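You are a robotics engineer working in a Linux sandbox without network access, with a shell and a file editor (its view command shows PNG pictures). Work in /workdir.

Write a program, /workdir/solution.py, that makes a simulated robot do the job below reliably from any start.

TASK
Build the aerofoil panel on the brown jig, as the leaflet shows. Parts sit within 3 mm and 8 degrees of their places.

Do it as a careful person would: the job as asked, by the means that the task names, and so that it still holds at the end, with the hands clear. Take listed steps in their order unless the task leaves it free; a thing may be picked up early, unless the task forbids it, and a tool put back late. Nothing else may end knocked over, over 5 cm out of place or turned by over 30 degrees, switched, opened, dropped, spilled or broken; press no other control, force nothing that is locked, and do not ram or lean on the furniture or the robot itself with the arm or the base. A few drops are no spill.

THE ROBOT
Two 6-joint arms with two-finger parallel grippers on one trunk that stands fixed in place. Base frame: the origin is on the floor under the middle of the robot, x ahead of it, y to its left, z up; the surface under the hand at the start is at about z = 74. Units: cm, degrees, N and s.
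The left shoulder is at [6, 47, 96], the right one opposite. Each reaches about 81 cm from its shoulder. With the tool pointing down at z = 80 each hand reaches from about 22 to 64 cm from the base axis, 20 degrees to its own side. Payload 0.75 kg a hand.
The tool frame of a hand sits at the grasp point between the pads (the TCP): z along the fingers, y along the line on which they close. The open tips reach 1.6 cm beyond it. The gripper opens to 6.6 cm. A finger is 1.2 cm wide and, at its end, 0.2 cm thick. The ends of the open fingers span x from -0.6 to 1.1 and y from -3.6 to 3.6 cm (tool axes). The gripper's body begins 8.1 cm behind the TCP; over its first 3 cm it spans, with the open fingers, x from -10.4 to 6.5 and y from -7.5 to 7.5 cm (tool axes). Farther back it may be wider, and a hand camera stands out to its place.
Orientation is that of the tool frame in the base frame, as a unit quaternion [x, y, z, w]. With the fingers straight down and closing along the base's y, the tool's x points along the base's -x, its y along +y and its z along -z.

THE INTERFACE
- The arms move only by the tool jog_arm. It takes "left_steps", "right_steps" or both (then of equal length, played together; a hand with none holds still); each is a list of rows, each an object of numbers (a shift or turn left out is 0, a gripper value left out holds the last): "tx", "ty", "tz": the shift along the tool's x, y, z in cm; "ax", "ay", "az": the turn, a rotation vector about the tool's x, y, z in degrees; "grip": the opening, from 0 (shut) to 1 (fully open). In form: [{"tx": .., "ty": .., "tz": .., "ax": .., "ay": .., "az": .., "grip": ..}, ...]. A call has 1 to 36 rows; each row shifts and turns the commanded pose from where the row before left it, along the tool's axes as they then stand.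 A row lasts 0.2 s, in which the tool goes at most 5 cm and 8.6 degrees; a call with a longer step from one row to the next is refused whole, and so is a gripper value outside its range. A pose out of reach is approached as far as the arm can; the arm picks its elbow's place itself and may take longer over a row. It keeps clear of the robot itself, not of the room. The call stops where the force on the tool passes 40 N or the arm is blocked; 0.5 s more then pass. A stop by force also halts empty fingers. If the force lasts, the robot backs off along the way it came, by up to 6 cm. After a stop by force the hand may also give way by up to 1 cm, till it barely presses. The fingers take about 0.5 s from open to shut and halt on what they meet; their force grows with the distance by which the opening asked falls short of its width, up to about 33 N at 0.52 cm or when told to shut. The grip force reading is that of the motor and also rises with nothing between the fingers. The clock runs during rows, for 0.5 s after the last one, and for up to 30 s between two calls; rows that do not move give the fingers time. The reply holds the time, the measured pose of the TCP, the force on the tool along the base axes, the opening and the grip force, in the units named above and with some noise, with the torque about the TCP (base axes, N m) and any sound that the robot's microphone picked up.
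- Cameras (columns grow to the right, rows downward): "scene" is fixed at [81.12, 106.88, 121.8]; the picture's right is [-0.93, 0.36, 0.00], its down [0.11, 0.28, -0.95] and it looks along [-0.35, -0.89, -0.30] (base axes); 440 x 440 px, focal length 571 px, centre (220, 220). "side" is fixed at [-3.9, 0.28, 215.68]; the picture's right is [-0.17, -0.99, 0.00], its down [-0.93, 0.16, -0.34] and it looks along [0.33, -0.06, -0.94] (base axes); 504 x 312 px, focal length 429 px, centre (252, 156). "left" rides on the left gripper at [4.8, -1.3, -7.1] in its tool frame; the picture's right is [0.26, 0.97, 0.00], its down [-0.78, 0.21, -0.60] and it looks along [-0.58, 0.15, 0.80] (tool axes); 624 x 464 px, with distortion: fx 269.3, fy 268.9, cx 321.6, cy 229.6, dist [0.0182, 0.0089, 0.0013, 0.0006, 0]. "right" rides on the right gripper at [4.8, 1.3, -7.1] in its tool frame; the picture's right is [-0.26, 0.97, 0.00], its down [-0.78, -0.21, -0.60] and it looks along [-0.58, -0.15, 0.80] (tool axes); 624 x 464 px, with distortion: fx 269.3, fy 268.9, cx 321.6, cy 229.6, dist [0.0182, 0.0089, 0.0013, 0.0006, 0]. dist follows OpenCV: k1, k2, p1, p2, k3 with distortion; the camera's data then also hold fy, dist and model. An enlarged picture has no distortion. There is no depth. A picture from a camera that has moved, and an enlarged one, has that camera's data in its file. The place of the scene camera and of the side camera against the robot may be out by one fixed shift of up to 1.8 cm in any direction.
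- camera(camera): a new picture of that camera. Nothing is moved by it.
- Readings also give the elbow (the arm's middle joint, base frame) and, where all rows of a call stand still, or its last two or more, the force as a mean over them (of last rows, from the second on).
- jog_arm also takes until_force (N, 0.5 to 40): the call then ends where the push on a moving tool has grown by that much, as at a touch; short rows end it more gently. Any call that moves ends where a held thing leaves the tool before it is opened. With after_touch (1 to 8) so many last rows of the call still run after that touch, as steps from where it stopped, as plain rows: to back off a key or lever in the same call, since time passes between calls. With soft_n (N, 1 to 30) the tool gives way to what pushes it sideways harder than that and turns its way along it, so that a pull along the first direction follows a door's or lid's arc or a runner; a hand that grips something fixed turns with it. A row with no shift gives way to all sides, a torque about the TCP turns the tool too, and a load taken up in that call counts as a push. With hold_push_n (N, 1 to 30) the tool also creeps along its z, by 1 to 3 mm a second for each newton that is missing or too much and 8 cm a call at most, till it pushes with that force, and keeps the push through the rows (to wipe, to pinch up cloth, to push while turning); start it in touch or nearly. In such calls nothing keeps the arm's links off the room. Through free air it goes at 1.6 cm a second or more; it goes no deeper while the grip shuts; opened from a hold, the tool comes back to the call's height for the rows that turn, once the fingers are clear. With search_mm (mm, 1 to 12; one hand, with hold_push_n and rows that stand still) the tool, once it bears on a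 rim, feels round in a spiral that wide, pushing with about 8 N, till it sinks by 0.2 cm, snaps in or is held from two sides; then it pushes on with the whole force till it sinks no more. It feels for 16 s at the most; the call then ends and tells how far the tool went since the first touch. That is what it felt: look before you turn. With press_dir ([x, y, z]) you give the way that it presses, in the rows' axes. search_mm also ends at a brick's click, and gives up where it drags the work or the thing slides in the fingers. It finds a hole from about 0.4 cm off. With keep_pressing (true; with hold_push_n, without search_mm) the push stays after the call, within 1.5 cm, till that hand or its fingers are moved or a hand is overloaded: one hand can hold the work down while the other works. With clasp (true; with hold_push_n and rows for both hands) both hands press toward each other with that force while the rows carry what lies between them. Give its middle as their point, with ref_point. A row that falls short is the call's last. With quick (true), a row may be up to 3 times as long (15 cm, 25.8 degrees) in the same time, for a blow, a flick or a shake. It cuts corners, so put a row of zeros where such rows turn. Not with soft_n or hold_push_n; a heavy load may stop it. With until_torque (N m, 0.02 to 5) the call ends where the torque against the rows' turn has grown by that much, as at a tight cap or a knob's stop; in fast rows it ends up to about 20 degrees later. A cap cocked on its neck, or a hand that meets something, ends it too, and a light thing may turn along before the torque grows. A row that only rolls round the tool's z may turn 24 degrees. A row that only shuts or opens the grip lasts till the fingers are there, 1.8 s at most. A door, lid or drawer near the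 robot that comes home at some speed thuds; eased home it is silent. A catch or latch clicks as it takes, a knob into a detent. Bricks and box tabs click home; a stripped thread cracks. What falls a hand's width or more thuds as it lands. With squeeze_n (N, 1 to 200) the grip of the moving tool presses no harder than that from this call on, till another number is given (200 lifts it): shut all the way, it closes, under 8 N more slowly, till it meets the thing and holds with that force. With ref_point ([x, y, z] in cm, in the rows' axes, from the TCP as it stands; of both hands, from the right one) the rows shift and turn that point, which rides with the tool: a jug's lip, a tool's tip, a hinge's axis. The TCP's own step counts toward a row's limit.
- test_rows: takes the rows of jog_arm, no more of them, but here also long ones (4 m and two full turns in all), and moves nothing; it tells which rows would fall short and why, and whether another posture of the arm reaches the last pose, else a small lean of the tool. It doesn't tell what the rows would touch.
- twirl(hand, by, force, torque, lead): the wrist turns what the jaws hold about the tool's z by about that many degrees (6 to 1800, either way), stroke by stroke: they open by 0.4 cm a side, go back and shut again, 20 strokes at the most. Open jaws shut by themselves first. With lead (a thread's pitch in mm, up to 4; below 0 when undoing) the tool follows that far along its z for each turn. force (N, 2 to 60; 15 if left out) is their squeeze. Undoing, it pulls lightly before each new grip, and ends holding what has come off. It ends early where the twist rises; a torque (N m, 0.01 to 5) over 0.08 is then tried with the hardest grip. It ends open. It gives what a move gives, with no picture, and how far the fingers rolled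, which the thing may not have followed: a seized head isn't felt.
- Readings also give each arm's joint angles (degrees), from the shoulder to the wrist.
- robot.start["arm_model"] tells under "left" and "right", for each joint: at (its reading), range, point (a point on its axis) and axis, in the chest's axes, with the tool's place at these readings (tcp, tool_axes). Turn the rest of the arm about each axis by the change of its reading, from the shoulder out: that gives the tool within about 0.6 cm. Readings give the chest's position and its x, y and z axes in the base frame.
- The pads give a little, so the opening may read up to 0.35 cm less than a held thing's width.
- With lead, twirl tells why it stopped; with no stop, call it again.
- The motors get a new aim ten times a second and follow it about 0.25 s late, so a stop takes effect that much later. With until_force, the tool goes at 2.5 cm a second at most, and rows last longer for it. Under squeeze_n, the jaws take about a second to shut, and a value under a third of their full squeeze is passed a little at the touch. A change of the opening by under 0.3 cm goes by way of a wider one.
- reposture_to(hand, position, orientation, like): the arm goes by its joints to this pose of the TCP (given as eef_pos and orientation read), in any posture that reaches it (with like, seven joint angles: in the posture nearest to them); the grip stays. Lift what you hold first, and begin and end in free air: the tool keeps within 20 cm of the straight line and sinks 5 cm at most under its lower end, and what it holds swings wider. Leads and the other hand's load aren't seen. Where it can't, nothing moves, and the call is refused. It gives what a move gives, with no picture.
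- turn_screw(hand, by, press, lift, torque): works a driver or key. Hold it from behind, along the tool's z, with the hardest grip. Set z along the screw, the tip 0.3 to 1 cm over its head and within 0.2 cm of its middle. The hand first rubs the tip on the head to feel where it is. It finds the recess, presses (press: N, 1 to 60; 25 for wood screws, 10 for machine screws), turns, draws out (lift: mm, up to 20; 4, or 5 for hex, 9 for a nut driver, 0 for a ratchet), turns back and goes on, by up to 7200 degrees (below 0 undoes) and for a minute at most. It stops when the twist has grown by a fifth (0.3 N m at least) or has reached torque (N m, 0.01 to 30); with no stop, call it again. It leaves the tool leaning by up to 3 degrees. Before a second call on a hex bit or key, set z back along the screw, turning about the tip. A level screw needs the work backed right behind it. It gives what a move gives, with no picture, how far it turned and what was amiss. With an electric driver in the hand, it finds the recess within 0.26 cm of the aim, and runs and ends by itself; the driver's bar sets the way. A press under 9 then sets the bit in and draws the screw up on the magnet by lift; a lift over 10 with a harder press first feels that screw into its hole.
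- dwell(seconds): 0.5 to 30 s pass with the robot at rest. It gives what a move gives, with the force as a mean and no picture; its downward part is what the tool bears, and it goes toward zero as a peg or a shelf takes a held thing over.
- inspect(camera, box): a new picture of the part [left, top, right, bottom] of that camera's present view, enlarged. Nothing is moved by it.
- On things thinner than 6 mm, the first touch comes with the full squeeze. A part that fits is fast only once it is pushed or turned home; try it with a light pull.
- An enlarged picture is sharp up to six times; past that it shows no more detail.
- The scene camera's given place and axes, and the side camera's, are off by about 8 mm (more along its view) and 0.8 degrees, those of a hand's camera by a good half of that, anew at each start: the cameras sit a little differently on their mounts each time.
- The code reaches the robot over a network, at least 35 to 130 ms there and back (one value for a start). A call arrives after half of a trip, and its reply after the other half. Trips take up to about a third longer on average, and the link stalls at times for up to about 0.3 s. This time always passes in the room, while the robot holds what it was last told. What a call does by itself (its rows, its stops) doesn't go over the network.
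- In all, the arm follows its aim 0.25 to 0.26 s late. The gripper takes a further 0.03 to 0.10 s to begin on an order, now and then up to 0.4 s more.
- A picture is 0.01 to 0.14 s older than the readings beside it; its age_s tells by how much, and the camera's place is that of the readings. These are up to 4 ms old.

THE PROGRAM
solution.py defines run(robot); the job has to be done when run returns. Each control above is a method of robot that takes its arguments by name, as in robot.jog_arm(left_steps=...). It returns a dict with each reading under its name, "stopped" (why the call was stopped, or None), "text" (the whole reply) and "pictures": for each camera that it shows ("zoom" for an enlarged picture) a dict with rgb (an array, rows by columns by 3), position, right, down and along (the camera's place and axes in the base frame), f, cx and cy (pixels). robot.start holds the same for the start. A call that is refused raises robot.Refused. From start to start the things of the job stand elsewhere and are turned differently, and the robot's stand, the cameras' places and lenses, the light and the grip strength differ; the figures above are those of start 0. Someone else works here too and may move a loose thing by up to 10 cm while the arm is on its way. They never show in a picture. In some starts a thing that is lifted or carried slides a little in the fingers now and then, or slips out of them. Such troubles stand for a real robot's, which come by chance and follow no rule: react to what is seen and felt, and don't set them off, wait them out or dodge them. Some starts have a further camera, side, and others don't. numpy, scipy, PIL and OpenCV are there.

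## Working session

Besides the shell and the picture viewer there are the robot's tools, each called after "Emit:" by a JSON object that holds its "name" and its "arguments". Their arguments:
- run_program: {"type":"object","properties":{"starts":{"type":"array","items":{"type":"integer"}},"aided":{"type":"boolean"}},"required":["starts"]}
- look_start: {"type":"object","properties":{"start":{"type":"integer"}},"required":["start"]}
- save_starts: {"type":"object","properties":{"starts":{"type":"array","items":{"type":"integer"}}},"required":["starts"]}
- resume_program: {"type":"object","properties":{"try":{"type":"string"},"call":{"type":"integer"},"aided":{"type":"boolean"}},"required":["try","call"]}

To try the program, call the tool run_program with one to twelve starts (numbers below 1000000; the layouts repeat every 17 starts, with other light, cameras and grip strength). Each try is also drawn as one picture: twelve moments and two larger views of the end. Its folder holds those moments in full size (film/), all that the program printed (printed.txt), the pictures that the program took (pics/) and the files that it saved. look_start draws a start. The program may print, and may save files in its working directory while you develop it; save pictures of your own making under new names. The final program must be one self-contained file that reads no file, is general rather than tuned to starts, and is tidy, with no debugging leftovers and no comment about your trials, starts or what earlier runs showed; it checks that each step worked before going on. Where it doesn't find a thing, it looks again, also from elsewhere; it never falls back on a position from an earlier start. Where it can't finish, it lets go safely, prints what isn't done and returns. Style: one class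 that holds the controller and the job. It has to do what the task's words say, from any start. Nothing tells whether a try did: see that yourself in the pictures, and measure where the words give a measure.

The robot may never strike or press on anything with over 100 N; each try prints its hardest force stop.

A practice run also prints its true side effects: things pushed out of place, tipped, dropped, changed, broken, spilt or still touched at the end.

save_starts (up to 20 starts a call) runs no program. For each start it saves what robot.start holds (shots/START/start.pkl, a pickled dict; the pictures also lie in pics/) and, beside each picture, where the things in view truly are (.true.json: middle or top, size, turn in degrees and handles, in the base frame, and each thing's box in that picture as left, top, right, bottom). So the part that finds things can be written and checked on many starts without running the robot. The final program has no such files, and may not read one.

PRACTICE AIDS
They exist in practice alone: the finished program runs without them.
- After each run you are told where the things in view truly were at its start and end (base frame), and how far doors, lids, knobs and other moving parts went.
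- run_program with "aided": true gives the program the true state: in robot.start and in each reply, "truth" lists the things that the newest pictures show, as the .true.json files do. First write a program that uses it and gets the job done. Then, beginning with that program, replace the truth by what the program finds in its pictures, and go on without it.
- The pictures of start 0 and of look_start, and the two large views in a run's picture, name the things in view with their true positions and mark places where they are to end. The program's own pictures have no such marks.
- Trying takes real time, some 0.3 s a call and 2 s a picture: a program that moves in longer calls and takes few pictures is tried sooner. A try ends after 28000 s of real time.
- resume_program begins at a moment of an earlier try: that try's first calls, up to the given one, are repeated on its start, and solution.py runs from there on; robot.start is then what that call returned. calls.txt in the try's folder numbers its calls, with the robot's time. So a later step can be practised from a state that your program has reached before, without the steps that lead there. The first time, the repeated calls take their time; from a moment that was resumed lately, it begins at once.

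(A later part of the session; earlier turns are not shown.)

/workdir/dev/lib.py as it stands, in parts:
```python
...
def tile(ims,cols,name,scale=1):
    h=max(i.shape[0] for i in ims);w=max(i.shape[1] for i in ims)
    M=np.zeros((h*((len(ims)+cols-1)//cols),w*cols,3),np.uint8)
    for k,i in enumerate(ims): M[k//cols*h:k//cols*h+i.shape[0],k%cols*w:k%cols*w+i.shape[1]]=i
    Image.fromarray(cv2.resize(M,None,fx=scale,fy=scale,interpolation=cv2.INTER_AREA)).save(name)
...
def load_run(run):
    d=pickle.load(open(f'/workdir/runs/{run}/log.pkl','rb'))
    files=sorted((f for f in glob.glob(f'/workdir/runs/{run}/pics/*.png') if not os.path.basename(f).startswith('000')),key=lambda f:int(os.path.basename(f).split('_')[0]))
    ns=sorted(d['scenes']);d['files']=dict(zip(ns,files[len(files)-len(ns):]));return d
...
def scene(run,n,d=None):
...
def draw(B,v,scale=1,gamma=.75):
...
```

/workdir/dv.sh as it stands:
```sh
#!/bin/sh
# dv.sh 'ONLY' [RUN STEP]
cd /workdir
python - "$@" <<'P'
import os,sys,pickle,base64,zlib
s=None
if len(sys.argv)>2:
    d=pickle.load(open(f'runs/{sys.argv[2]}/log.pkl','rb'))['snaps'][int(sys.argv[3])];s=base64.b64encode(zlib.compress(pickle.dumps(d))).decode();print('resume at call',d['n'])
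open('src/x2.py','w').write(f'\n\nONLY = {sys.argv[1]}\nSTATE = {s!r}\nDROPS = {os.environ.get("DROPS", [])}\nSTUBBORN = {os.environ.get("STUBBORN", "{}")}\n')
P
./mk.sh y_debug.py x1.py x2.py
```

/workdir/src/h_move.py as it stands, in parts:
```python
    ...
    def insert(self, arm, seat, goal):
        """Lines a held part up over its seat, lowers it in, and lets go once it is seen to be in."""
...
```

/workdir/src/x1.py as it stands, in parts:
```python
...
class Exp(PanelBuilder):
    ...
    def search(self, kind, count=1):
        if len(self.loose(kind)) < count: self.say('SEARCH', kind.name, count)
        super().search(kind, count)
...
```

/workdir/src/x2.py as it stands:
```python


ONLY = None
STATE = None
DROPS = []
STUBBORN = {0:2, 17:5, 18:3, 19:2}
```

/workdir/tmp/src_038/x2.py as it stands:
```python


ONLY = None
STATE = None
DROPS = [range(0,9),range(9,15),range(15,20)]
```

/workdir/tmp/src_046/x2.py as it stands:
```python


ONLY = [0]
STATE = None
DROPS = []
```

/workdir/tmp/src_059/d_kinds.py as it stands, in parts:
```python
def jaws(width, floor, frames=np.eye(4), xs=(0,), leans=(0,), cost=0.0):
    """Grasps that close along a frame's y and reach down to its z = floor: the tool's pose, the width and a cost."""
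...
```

Emit:
{"name": "run_program", "arguments": {"starts": [607,612,613,614]}}

```text
start 607: the program ran to its end; ended at 1383 s after 907 calls; force stops 0; side effects: none; picture: runs/061_start607/film.png
truly, at the start (base frame, cm): plywood rib middle [48.0, 34.1, 76.3], turned -90.0 degrees; plywood rib middle [48.0, 31.5, 76.3], turned -90.0 degrees; end rib middle [48.0, 28.9, 76.3], turned -90.0 degrees; plywood rib middle [48.0, 26.3, 76.3], turned -90.0 degrees; plywood rib middle [48.0, 23.7, 76.3], turned -90.0 degrees; plywood rib middle [48.0, 21.1, 76.3], turned -90.0 degrees; end rib middle [48.0, 18.5, 76.3], turned -90.0 degrees; plywood rib middle [48.0, 15.9, 76.3], turned -90.0 degrees; spruce spar middle [29.1, -8.0, 75.6], turned -90.0 degrees; spruce spar middle [36.6, -4.5, 75.2], turned -96.0 degrees; carbon tube middle [32.2, -8.0, 75.6], turned -90.0 degrees; foam nose block middle [48.4, -37.5, 75.3], turned 100.0 degrees; foam nose block middle [54.5, -47.7, 75.3], turned -70.0 degrees; foam nose block middle [43.0, -49.9, 75.3], turned -137.0 degrees; foam nose block middle [28.3, -41.5, 75.3], turned -1.0 degrees; foam nose block middle [59.1, -35.6, 75.3], turned 87.0 degrees
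truly, at the end (base frame, cm): plywood rib middle [49.5, -19.5, 76.5], turned -90.0 degrees; plywood rib middle [49.5, -14.9, 76.5], turned -90.0 degrees; end rib middle [49.5, 8.2, 76.5], turned -90.0 degrees; plywood rib middle [49.5, -10.3, 76.5], turned -90.0 degrees; plywood rib middle [49.5, 3.5, 76.5], turned -90.0 degrees; plywood rib middle [49.5, -1.1, 76.5], turned -90.0 degrees; end rib middle [49.5, -24.2, 76.5], turned -90.0 degrees; plywood rib middle [49.5, -5.7, 76.5], turned -90.0 degrees; spruce spar middle [46.0, -7.9, 76.2], turned 90.0 degrees; spruce spar middle [46.1, -8.0, 78.0], turned -90.0 degrees; carbon tube middle [52.2, -7.9, 77.1], turned 90.0 degrees; foam nose block middle [43.2, -17.2, 77.1], turned -90.0 degrees; foam nose block middle [43.4, -21.8, 77.1], turned -90.0 degrees; foam nose block middle [43.2, -12.6, 77.1], turned -90.0 degrees; foam nose block middle [43.3, 1.3, 77.1], turned -90.0 degrees; foam nose block middle [43.3, 5.8, 77.1], turned -90.0 degrees
jig [49.3 -7.7]  s:57 X0 X0 0:44!! PS L X17 X17 X17 X17 X17 17:91!!!!! X18 X18 X18 18:61!!! X19 X19 19:62!!! cpu 162 The panel is built.

start 612: the program ran to its end; ended at 1574 s after 999 calls; force stops 0; side effects: none; picture: runs/061_start612/film.png
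truly, at the start (base frame, cm): plywood rib middle [48.0, 34.1, 76.3], turned -90.0 degrees; plywood rib middle [48.0, 31.5, 76.3], turned -90.0 degrees; end rib middle [48.0, 28.9, 76.3], turned -90.0 degrees; plywood rib middle [48.0, 26.3, 76.3], turned -90.0 degrees; plywood rib middle [48.0, 23.7, 76.3], turned -90.0 degrees; plywood rib middle [48.0, 21.1, 76.3], turned -90.0 degrees; end rib middle [48.0, 18.5, 76.3], turned -90.0 degrees; plywood rib middle [48.0, 15.9, 76.3], turned -90.0 degrees; spruce spar middle [26.0, -8.5, 74.4], turned -88.0 degrees; spruce spar middle [35.1, -8.0, 75.6], turned -90.0 degrees; carbon tube middle [32.2, -8.0, 75.6], turned -90.0 degrees; foam nose block middle [58.3, -56.5, 75.3], turned -106.0 degrees; foam nose block middle [71.0, -41.5, 75.3], turned 154.0 degrees; foam nose block middle [33.3, -57.7, 75.3], turned 122.0 degrees; foam nose block middle [57.2, -36.3, 75.3], turned 99.0 degrees; foam nose block middle [42.7, -57.1, 75.3], turned 92.0 degrees
truly, at the end (base frame, cm): plywood rib middle [49.5, -14.9, 76.5], turned -90.0 degrees; plywood rib middle [49.5, -10.3, 76.5], turned -90.0 degrees; end rib middle [49.5, 8.2, 76.5], turned -90.0 degrees; plywood rib middle [49.5, 3.5, 76.5], turned -90.0 degrees; plywood rib middle [49.5, -1.1, 76.5], turned -90.0 degrees; plywood rib middle [49.5, -5.7, 76.5], turned -90.0 degrees; end rib middle [49.5, -24.2, 76.5], turned -90.0 degrees; plywood rib middle [49.5, -19.5, 76.5], turned -90.0 degrees; spruce spar middle [46.1, -7.8, 78.0], turned 90.0 degrees; spruce spar middle [46.0, -7.9, 76.2], turned 90.0 degrees; carbon tube middle [52.2, -8.0, 77.1], turned 90.0 degrees; foam nose block middle [43.2, 5.9, 77.1], turned -90.0 degrees; foam nose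 block middle [43.1, 1.3, 77.1], turned -90.0 degrees; foam nose block middle [43.3, -3.3, 77.1], turned -90.0 degrees; foam nose block middle [43.3, -17.2, 77.1], turned -90.0 degrees; foam nose block middle [43.3, -12.6, 77.1], turned -90.0 degrees
jig [49.8 -7.9]  s:57 X0 X0 0:45!! P L P L P L PS L X17 X17 X17 X17 X17 17:88!!!!! X18 X18 X18 18:61!!! X19 X19 19:60!! L P L cpu 185 The panel is built.

start 613: the program ran to its end; ended at 1461 s after 926 calls; force stops 0; side effects: none; picture: runs/061_start613/film.png
truly, at the start (base frame, cm): plywood rib middle [48.0, 34.1, 76.3], turned -90.0 degrees; plywood rib middle [48.0, 31.5, 76.3], turned -90.0 degrees; end rib middle [48.0, 28.9, 76.3], turned -90.0 degrees; plywood rib middle [48.0, 26.3, 76.3], turned -90.0 degrees; plywood rib middle [48.0, 23.7, 76.3], turned -90.0 degrees; plywood rib middle [48.0, 21.1, 76.3], turned -90.0 degrees; end rib middle [48.0, 18.5, 76.3], turned -90.0 degrees; plywood rib middle [48.0, 15.9, 76.3], turned -90.0 degrees; spruce spar middle [26.6, -11.5, 74.4], turned -90.0 degrees; spruce spar middle [37.1, -3.7, 75.1], turned -93.0 degrees; carbon tube middle [32.2, -8.0, 75.6], turned -90.0 degrees; foam nose block middle [59.4, -41.7, 75.3], turned 14.0 degrees; foam nose block middle [51.4, -33.9, 75.3], turned 23.0 degrees; foam nose block middle [50.3, -50.4, 75.3], turned -97.0 degrees; foam nose block middle [33.4, -30.3, 75.3], turned 157.0 degrees; foam nose block middle [49.2, -43.1, 75.3], turned -142.0 degrees
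truly, at the end (base frame, cm): plywood rib middle [49.5, -14.9, 76.5], turned -90.0 degrees; plywood rib middle [49.5, -10.3, 76.5], turned -90.0 degrees; end rib middle [49.5, 8.2, 76.5], turned -90.0 degrees; plywood rib middle [49.5, 3.5, 76.5], turned -90.0 degrees; plywood rib middle [49.5, -1.1, 76.5], turned -90.0 degrees; plywood rib middle [49.5, -5.7, 76.5], turned -90.0 degrees; end rib middle [49.5, -24.2, 76.5], turned -90.0 degrees; plywood rib middle [49.5, -19.5, 76.5], turned -90.0 degrees; spruce spar middle [46.0, -7.9, 76.2], turned 90.0 degrees; spruce spar middle [46.1, -7.9, 78.0], turned 90.0 degrees; carbon tube middle [52.2, -7.9, 77.1], turned 90.0 degrees; foam nose block middle [43.3, -17.1, 77.1], turned -90.0 degrees; foam nose block middle [43.2, -21.7, 77.1], turned -90.0 degrees; foam nose block middle [43.1, 5.8, 77.1], turned -90.0 degrees; foam nose block middle [43.3, -3.3, 77.1], turned -90.0 degrees; foam nose block middle [43.3, -12.6, 77.1], turned -90.0 degrees
jig [48.9 -8.0]  s:57 X0 X0 0:46!! 10:42!! X17 X17 X17 X17 X17 17:92!!!!! X18 X18 X18 18:64!!! X19 X19 19:62!! cpu 171 The panel is built.

start 614: the program ran to its end; ended at 1704 s after 1065 calls; force stops 0; side effects: none; picture: runs/061_start614/film.png
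truly, at the start (base frame, cm): plywood rib middle [58.0, 34.1, 76.3], turned -90.0 degrees; plywood rib middle [58.0, 31.5, 76.3], turned -90.0 degrees; end rib middle [58.0, 28.9, 76.3], turned -90.0 degrees; plywood rib middle [58.0, 26.3, 76.3], turned -90.0 degrees; plywood rib middle [58.0, 23.7, 76.3], turned -90.0 degrees; plywood rib middle [58.0, 21.1, 76.3], turned -90.0 degrees; end rib middle [58.0, 18.5, 76.3], turned -90.0 degrees; plywood rib middle [58.0, 15.9, 76.3], turned -90.0 degrees; spruce spar middle [39.1, -8.0, 75.6], turned -90.0 degrees; spruce spar middle [47.1, -8.5, 74.4], turned -91.0 degrees; carbon tube middle [42.2, -8.0, 75.6], turned -90.0 degrees; foam nose block middle [40.8, -38.4, 75.3], turned 92.0 degrees; foam nose block middle [64.8, -36.7, 75.3], turned 75.0 degrees; foam nose block middle [46.2, -45.0, 75.3], turned -103.0 degrees; foam nose block middle [68.5, -46.1, 75.3], turned -94.0 degrees; foam nose block middle [54.4, -42.7, 75.3], turned 21.0 degrees
truly, at the end (base frame, cm): plywood rib middle [59.5, -19.5, 76.5], turned -90.0 degrees; plywood rib middle [59.5, -14.9, 76.5], turned -90.0 degrees; end rib middle [59.5, -24.2, 76.5], turned -90.0 degrees; plywood rib middle [59.5, -10.3, 76.5], turned -90.0 degrees; plywood rib middle [59.5, -5.7, 76.5], turned -90.0 degrees; plywood rib middle [59.5, 3.5, 76.5], turned -90.0 degrees; end rib middle [59.5, 8.2, 76.5], turned -90.0 degrees; plywood rib middle [59.5, -1.1, 76.5], turned -90.0 degrees; spruce spar middle [56.0, -8.0, 76.2], turned -90.0 degrees; spruce spar middle [56.1, -7.9, 78.0], turned -90.0 degrees; carbon tube middle [62.2, -8.0, 77.1], turned -90.0 degrees; foam nose block middle [53.3, -12.6, 77.1], turned -90.0 degrees; foam nose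 block middle [53.4, 1.2, 77.1], turned -90.0 degrees; foam nose block middle [53.3, 5.8, 77.1], turned -90.0 degrees; foam nose block middle [53.2, -3.3, 77.1], turned -90.0 degrees; foam nose block middle [53.3, -17.1, 77.1], turned -90.0 degrees
jig [58.8 -7.5]  s:57 X0 X0 P L 0:64!! P L P L P L 15:64 16:61!!!! X17 X17 X17 X17 X17 17:84!!!!! X18 X18 X18 18:50!!! X19 X19 19:59!! L L PS L cpu 198 The panel is built.
```

```bash
cd /workdir; sed -n '/=== 15/,/=== 17/p' runs/061_start614/trace.txt | grep -v "steady\|grip " | cut -c1-170; echo ------; sed -n '/=== 17/,/=== 18/p' runs/061_start612/trace.txt | grep "INSERT\|HAND\|SET\|PICK\|RECOVER\|PUT\|SEARCH" | cut -c1-120; echo -----; sed -n '/=== 20/,$p' runs/061_start612/trace.txt | grep -v "steady\|grip " | tail -32| cut -c1-150
```

```text
 714  === 15 tray 0.0
 714  PICK right tip[.0 .0 1.2] z[-.7 .0 -.7] cam[-.7 .0 .7]
 717   again 1.97 [-.20 -.01 -.06 -.05 .35 .66]
 724   track r ok [.80 .66] [.05 -.02 .08][-.2 .3 -.4] @ [-19.98 -41.57 3.44][.6 -.0 -9.4]
 724  INSERT right 
 728   track r ok [.87 .69] [.05 -.01 .06][.1 .3 -.3] @ [-.08 -.24 3.79][-.3 -.0 -179.8]
 732   track r ok [.85 .71] [.05 -.01 .05][-.2 -.1 -.5] @ [-.28 .08 3.44][.8 -.3 179.6]
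 740   lower [-.03 -.15 .91 s-0.3] [-.00 -.09 .54 s-0.3] [.04 -.02 .13 s-0.3] [.03 .15 .11 s-0.1] [.04 .09 .11 s0.1] [.07 .05 .04 s0.2]
 741   track r ok [.89 .72] [.05 -.01 .05][.0 .0 -.4] @ [-.14 .07 1.67][-.6 -1.1 179.8]
 741   misfit [.08 -.06]
 746   misfit [.63 1.62]
 746   track r ok [.84 .63] [-.61 .07 .01][.7 7.5 -.8] @ [-.81 .07 .01][.7 7.5 -.8]
 746   misfit [.54 .17]
 746   PRESS tray
 754   lower [.12 .08 1.21 s0.0] [-.09 -.01 .90 s0.1] [.30 .10 .92 s0.6] [.30 .11 .89 s0.9]
 760   RELOOK tray
 762   misfit [.54 .17]
 762   track r ok [.84 .64] [-.24 .04 .07][-.3 6.9 -.3] @ [-.44 .04 .07][-.3 6.9 -.3]
 762   misfit [.16 .22]
 762   PRESS tray
 770   lower [.10 -.13 .98 s-0.2] [.19 .01 .94 s0.2] [.12 .11 .93 s0.6] [.18 .13 .91 s1.0]
 776   RELOOK tray
 778   misfit [.16 .22]
 778   track r ok [.79 .66] [.04 .07 -.07][.1 -1.1 .0] @ [-.16 .07 -.07][.1 -1.1 .0]
 778   misfit [.07 -.05]
 778  === 16 servo 0.0
 778  PICK right tip[.0 .0 2.1] z[.5 .0 -.9] cam[.9 .0 .5]
 780   again 2.37 [.01 .00 -.01 -.07 -.14 .80]
 786  RECOVER Failed('the fingers did not close on a part')
 786  PICK right tip[.0 .0 2.1] z[.5 .0 -.9] cam[.9 .0 .5]
 788   again 2.36 [.06 .08 .02 .06 -.11 -.03]
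 794  RECOVER Failed('the fingers did not close on a part')
 794  PICK right tip[.0 .0 2.1] z[.5 .0 -.9] cam[-.9 .0 -.5]
 796   again 2.07 [-.03 -.16 .01 .23 -.01 .70]
 802  RECOVER Failed('the fingers did not close on a part')
 802  PICK right tip[.0 .0 2.1] z[.5 .0 -.9] cam[.9 .0 .5]
 804   again 2.30 [-.03 .05 -.03 -.22 .16 .40]
 810  RECOVER Failed('the fingers did not close on a part')
 810  PICK right tip[.0 .0 2.1] z[.5 .0 -.9] cam[-.9 .0 -.5]
 812   again 2.04 [-.01 -.08 .01 .24 -.19 .16]
 818   track r ok [.64 .62] [-.07 -.02 .03][.1 -3.1 .5] @ [-23.78 -24.47 3.28][-.8 -3.3 -77.6]
 818  INSERT right 
 821   track r ok [.61 .56] [-.06 -.02 .06][-.5 -.4 .1] @ [-.18 .14 2.93][.3 2.4 1.2]
 823   track r ok [.60 .56] [-.06 -.01 -.01][.2 -3.9 -.0] @ [.13 -.04 2.25][-.6 -3.1 -.5]
 833   lower [.13 .08 2.06 s0.0] [.06 -.02 1.60 s-0.0] [.07 -.05 1.42 s0.3] [.03 -.04 1.04 s0.3] [.11 -.02 .73 s0.4] [.13 -.06 .26 s0.3] [.10 -.10 .11 s0.5] [.13 -.06 .10
 834   track r ok [.58 .60] [-.06 -.02 .03][-.1 -2.6 .2] @ [-.15 -.05 -.07][.5 1.6 -.7]
 834   misfit [.11 -.07]
 839   misfit [.11 -.07]
 839   track r ok [.73 .56] [.03 .14 .02][.5 -.3 .0] @ [-.17 .14 .02][.5 -.3 .0]
 839   misfit [.14 .03]
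 839  === 17 spruce spar 0.0
------
 753  PICK right tip[.0 .0 -.3] z[.0 .0 -1.0] cam[-.0 -1.0 -.0]
 761  INSERT right 
 763  RECOVER Failed('injected')
 764  INSERT right 
 767  RECOVER Failed('injected')
 770  INSERT right 
 773  RECOVER Failed('injected')
 774  INSERT right 
 777  RECOVER Failed('injected')
 778  HAND_OVER right tip[-.0 -13.8 -.2] z[.0 .3 -1.0] cam[-.0 1.0 .3]
 794  HAND_OVER left tip[.0 .0 -.3] z[.0 .0 -1.0] cam[-.0 -1.0 -.0]
 807  INSERT right 
 809  RECOVER Failed('injected')
 810  INSERT right 
-----
 971  track l ok [.99 .95] [.08 -.03 .06][-.1 .4 -.0] @ [-6.04 -9.23 .06][-.1 .4 -.0]
 971  misfit [.04 .07]
 971  track l ok [.67 .57] [-.03 .08 .13][.1 -.6 .1] @ [-.23 .08 .13][.1 -.6 .1]
 971  misfit [.09 .13]
 971  track l ok [.99 .93] [.03 .07 .00][.6 -.2 .2] @ [-6.09 9.27 .00][.6 -.2 .2]
 971  misfit [.11 .02]
 971  track l ok [.96 .89] [.12 .06 -.00][.6 -.1 .4] @ [-6.00 13.86 -.00][.6 -.1 .4]
 971  misfit [.06 .02]
 971  track l ok [.98 .91] [.16 .08 .01][.0 -.1 .0] @ [-5.96 4.68 .01][.0 -.1 .0]
 971  misfit [.09 .02]
 971  track r ok [.85 .70] [-.02 .12 .09][-.3 .1 -.0] @ [-.22 .12 .09][-.3 .1 -.0]
 971  misfit [.13 .09]
 971  track l ok [.64 .67] [.18 .08 -.01][-.1 -.5 -.1] @ [-5.82 .08 -.01][-.1 -.5 -.1]
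 971  misfit [.19 .00]
 971  track l ok [.99 .91] [.11 -.07 .06][-.1 .2 -.1] @ [-6.01 -4.67 .06][-.1 .2 -.1]
 971  misfit [.07 .07]
 971  track r ok [1.00 .86] [.03 .25 -.05][-.2 -.1 -.1] @ [-3.18 .25 2.15][-.2 -.1 -.1]
 971  misfit [.26 .02]
 971  track r ok [.95 .89] [.03 -.02 -.11][.2 .0 .0] @ [2.96 -.02 1.27][.2 .0 .0]
 971  misfit [.04 -.05]
 971  === 17 spruce spar 0.0
 971  misfit [.00 .00]
 971  RELOOK spruce spar
 977  misfit [.00 .00]
 977  track r ok [.99 .85] [.01 .25 .03][-.3 -.2 -.3] @ [-3.20 .25 2.23][-.3 -.2 -.3]
 977  misfit [.26 .12]
 977  PRESS spruce spar
 987  lower [-.04 .06 .98 s-0.1] [.00 -.01 .55 s-0.1] [.01 -.00 .40 s0.2] [.03 -.01 .39 s0.6] [.04 .01 .37 s0.9]
 993  RELOOK spruce spar
 998  misfit [.26 .12]
 998  track r ok [.99 .85] [-.06 .16 .10][-.2 -.2 -.1] @ [-3.27 .16 2.30][-.2 -.2 -.1]
 998  misfit [.19 .16]
```

```bash
cd /workdir; sed -n '/=== 16/,/INSERT/p' runs/061_start614/trace.txt | grep "steady\|grip " | cut -c1-170; sed -n '/=== 17/,/=== 18/p' runs/061_start612/trace.txt | tail -22 | cut -c1-150; grep -n "def servo" -A12 src/d_shapes.py; cd dev; python - <<'P'
from lib import *
d=load_run('061_start614');ims=[]
for n in (780,788,796,818):
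    B,v=scene('061_start614',n,d);ims.append(draw(B,v,1))
tile(ims,2,'/workdir/tmp/m.png')
P
```

```text
 781   steady 0 [-.08 .10 -.21] [-.3 .4 .1]
 783   steady 1 [-.06 -.04 -.02] [-.2 .2 .0]
 784   grip r 0 -> 3.09 21.1
 785   grip r 3.7 -> 3.7 0.1
 789   steady 0 [-.09 .17 .12] [-.2 .2 .3]
 791   steady 1 [-.10 -.06 .05] [.1 -.0 -.1]
 792   grip r 0 -> 3.09 21.7
 793   grip r 3.7 -> 3.7 0.1
 797   steady 0 [-.06 .23 -.11] [-.4 .2 -.1]
 799   steady 1 [-.04 -.08 -.03] [-.1 .0 -.2]
 800   grip r 0 -> 3.09 20.9
 801   grip r 3.7 -> 3.7 0.2
 805   steady 0 [.03 .17 .25] [.1 .2 .7]
 807   steady 1 [-.01 -.10 -.02] [-.2 .0 -.2]
 808   grip r 0 -> 3.09 21.0
 809   grip r 3.7 -> 3.7 0.1
 813   steady 0 [-.08 -.01 -.08] [-.1 .3 -.1]
 815   steady 1 [.08 .04 .07] [-.3 .1 -.1]
 816   grip r 0 -> 2.21 21.1
 835   track l ok [.97 .88] [.16 -.00 -.18][.1 -.1 .1] @ [-3.21 .14 2.15][.5 -.1 .2]
 835   misfit [.15 .10]
 837   grip r 1.3 -> 1.29 0.0
 839   grip r 6.6 -> 6.57 0.0
 841   misfit [.14 .01]
 841   track l ok [.96 .84] [-.06 .00 -.03][.3 -.3 -.0] @ [-3.27 .00 2.17][.3 -.3 -.0]
 841   misfit [.07 .05]
 841  === 18 carbon tube 0.0
 971  === 17 spruce spar 0.0
 971  misfit [.00 .00]
 971  RELOOK spruce spar
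 977  misfit [.00 .00]
 977  track r ok [.99 .85] [.01 .25 .03][-.3 -.2 -.3] @ [-3.20 .25 2.23][-.3 -.2 -.3]
 977  misfit [.26 .12]
 977  PRESS spruce spar
 979  grip r 0 -> 0.0 24.3
 982  steady 0 [.04 -.01 .25] [-.0 -.1 -.5]
 987  lower [-.04 .06 .98 s-0.1] [.00 -.01 .55 s-0.1] [.01 -.00 .40 s0.2] [.03 -.01 .39 s0.6] [.04 .01 .37 s0.9]
 993  RELOOK spruce spar
 998  misfit [.26 .12]
 998  track r ok [.99 .85] [-.06 .16 .10][-.2 -.2 -.1] @ [-3.27 .16 2.30][-.2 -.2 -.1]
 998  misfit [.19 .16]
123:def servo():
124-    shape = Shape().box(span(0, 0.595), span(0, 1.15), (0, 2.28)).box(span(0, 0.595), span(0, 1.59), (1.58, 1.79))
125-    ring = circle(0, 0.56, 0.575)
126-    shape.loft(level(ring, 2.28), level(ring, 2.66), rims=("foot", True))
127-    return shape.loft(level(ring, 2.86), level(ring, 3.03))
128-
129-
130-def spar():
131-    return Shape().box(span(0, 0.4), span(0, 17.6), span(0, 0.4))
132-
133-
134-def tube():
135-    return Shape().prism(circle(0, 0, 0.4, 24), span(0, 17.6))
```

View /workdir/tmp/m.png

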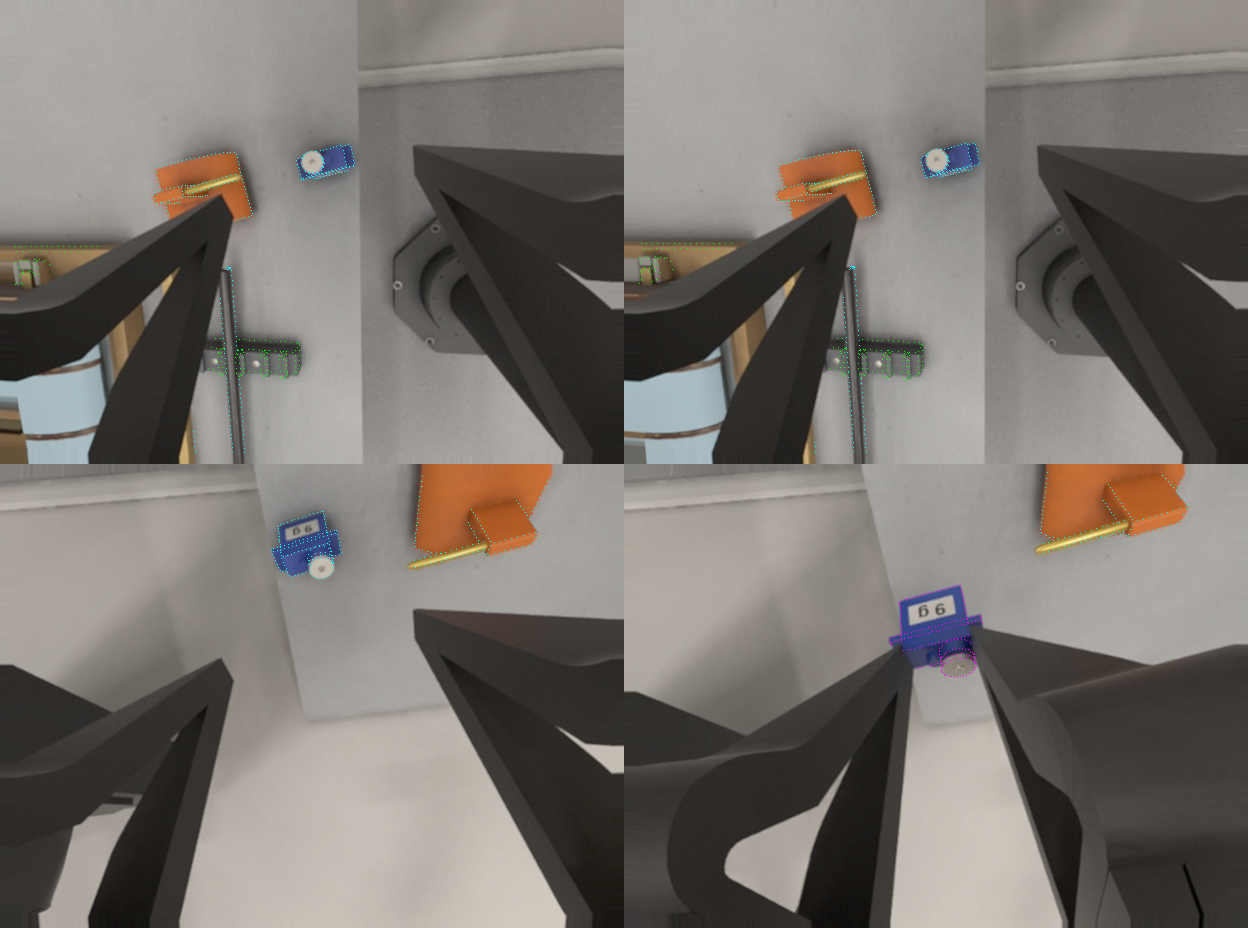

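```bash
cd /workdir; python - <<'P'
import glob,re,collections
C=collections.Counter();G=collections.defaultdict(collections.Counter);n=0
for f in sorted(glob.glob('runs/0[56]*/trace.txt')):
    t=open(f).read()
    if 'DROP row' in t or int(f[5:8])<52: continue
    n+=1;step='survey';last=''
    for l in t.split('\n'):
        m=re.search(r'=== \d+ ([a-z ]+)',l)
        if m: step=m.group(1).strip()
        m=re.search(r'(PICK|HAND_OVER) \w+ (tip\[.*?\])',l)
        if m: last=m.group(1)+m.group(2)
        m=re.search(r'grip . 0 -> ([\d.]+)',l)
        if m:
            w=float(m.group(1))
            if step=='servo' and w>0: G[last][round(w,1)]+=1
        m=re.search(r'RECOVER (.*)',l)
        if m and 'injected' not in l: C[step,m.group(1)[:80]]+=1
print(n)
for k,v in C.most_common(): print(v,k)
for k,v in G.items(): print(k,dict(v))
P
```

```text
41
10 ('foam block', "Failed('the fingers did not close on a part')")
10 ('foam block', "Failed('the foam block is not where it was')")
6 ('servo', "Failed('the fingers did not close on a part')")
2 ('pitot block', "Failed('the pitot block is not where it was')")
2 ('spruce spar', "Failed('there is no way to bring the spruce spar to its place')")
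1 ('servo', "Failed('the servo is not where it was')")
1 ('foam block', "Failed('the right arm does not get to a pose')")
1 ('spruce spar', "Failed('the spruce spar is not where it was')")
1 ('carbon tube', "Failed('the carbon tube does not go in')")
1 ('foam block', "Failed('the fingers did not get round a part')")
1 ('pitot block', "Failed('the fingers did not close on a part')")
PICKtip[.0 .0 1.6] {1.1: 19}
PICKtip[-.0 .0 1.8] {1.1: 7}
PICKtip[.0 .0 2.0] {3.1: 1, 2.2: 4}
PICKtip[-.0 .0 1.9] {1.1: 9}
PICKtip[.0 .0 2.1] {3.1: 5, 2.2: 4}
```

```bash
cd /workdir; python - <<'P'
import sys
sys.path.insert(0,'dev'); from ed import sub
sub('d_kinds','jaws(2.3, 1.85, leans=leans, cost=1.5)','jaws(2.3, 1.96, leans=leans, cost=1.5)')
P
./dv.sh None; cat src/x2.py
```

```text
ONLY = None
STATE = None
DROPS = []
STUBBORN = {}
```

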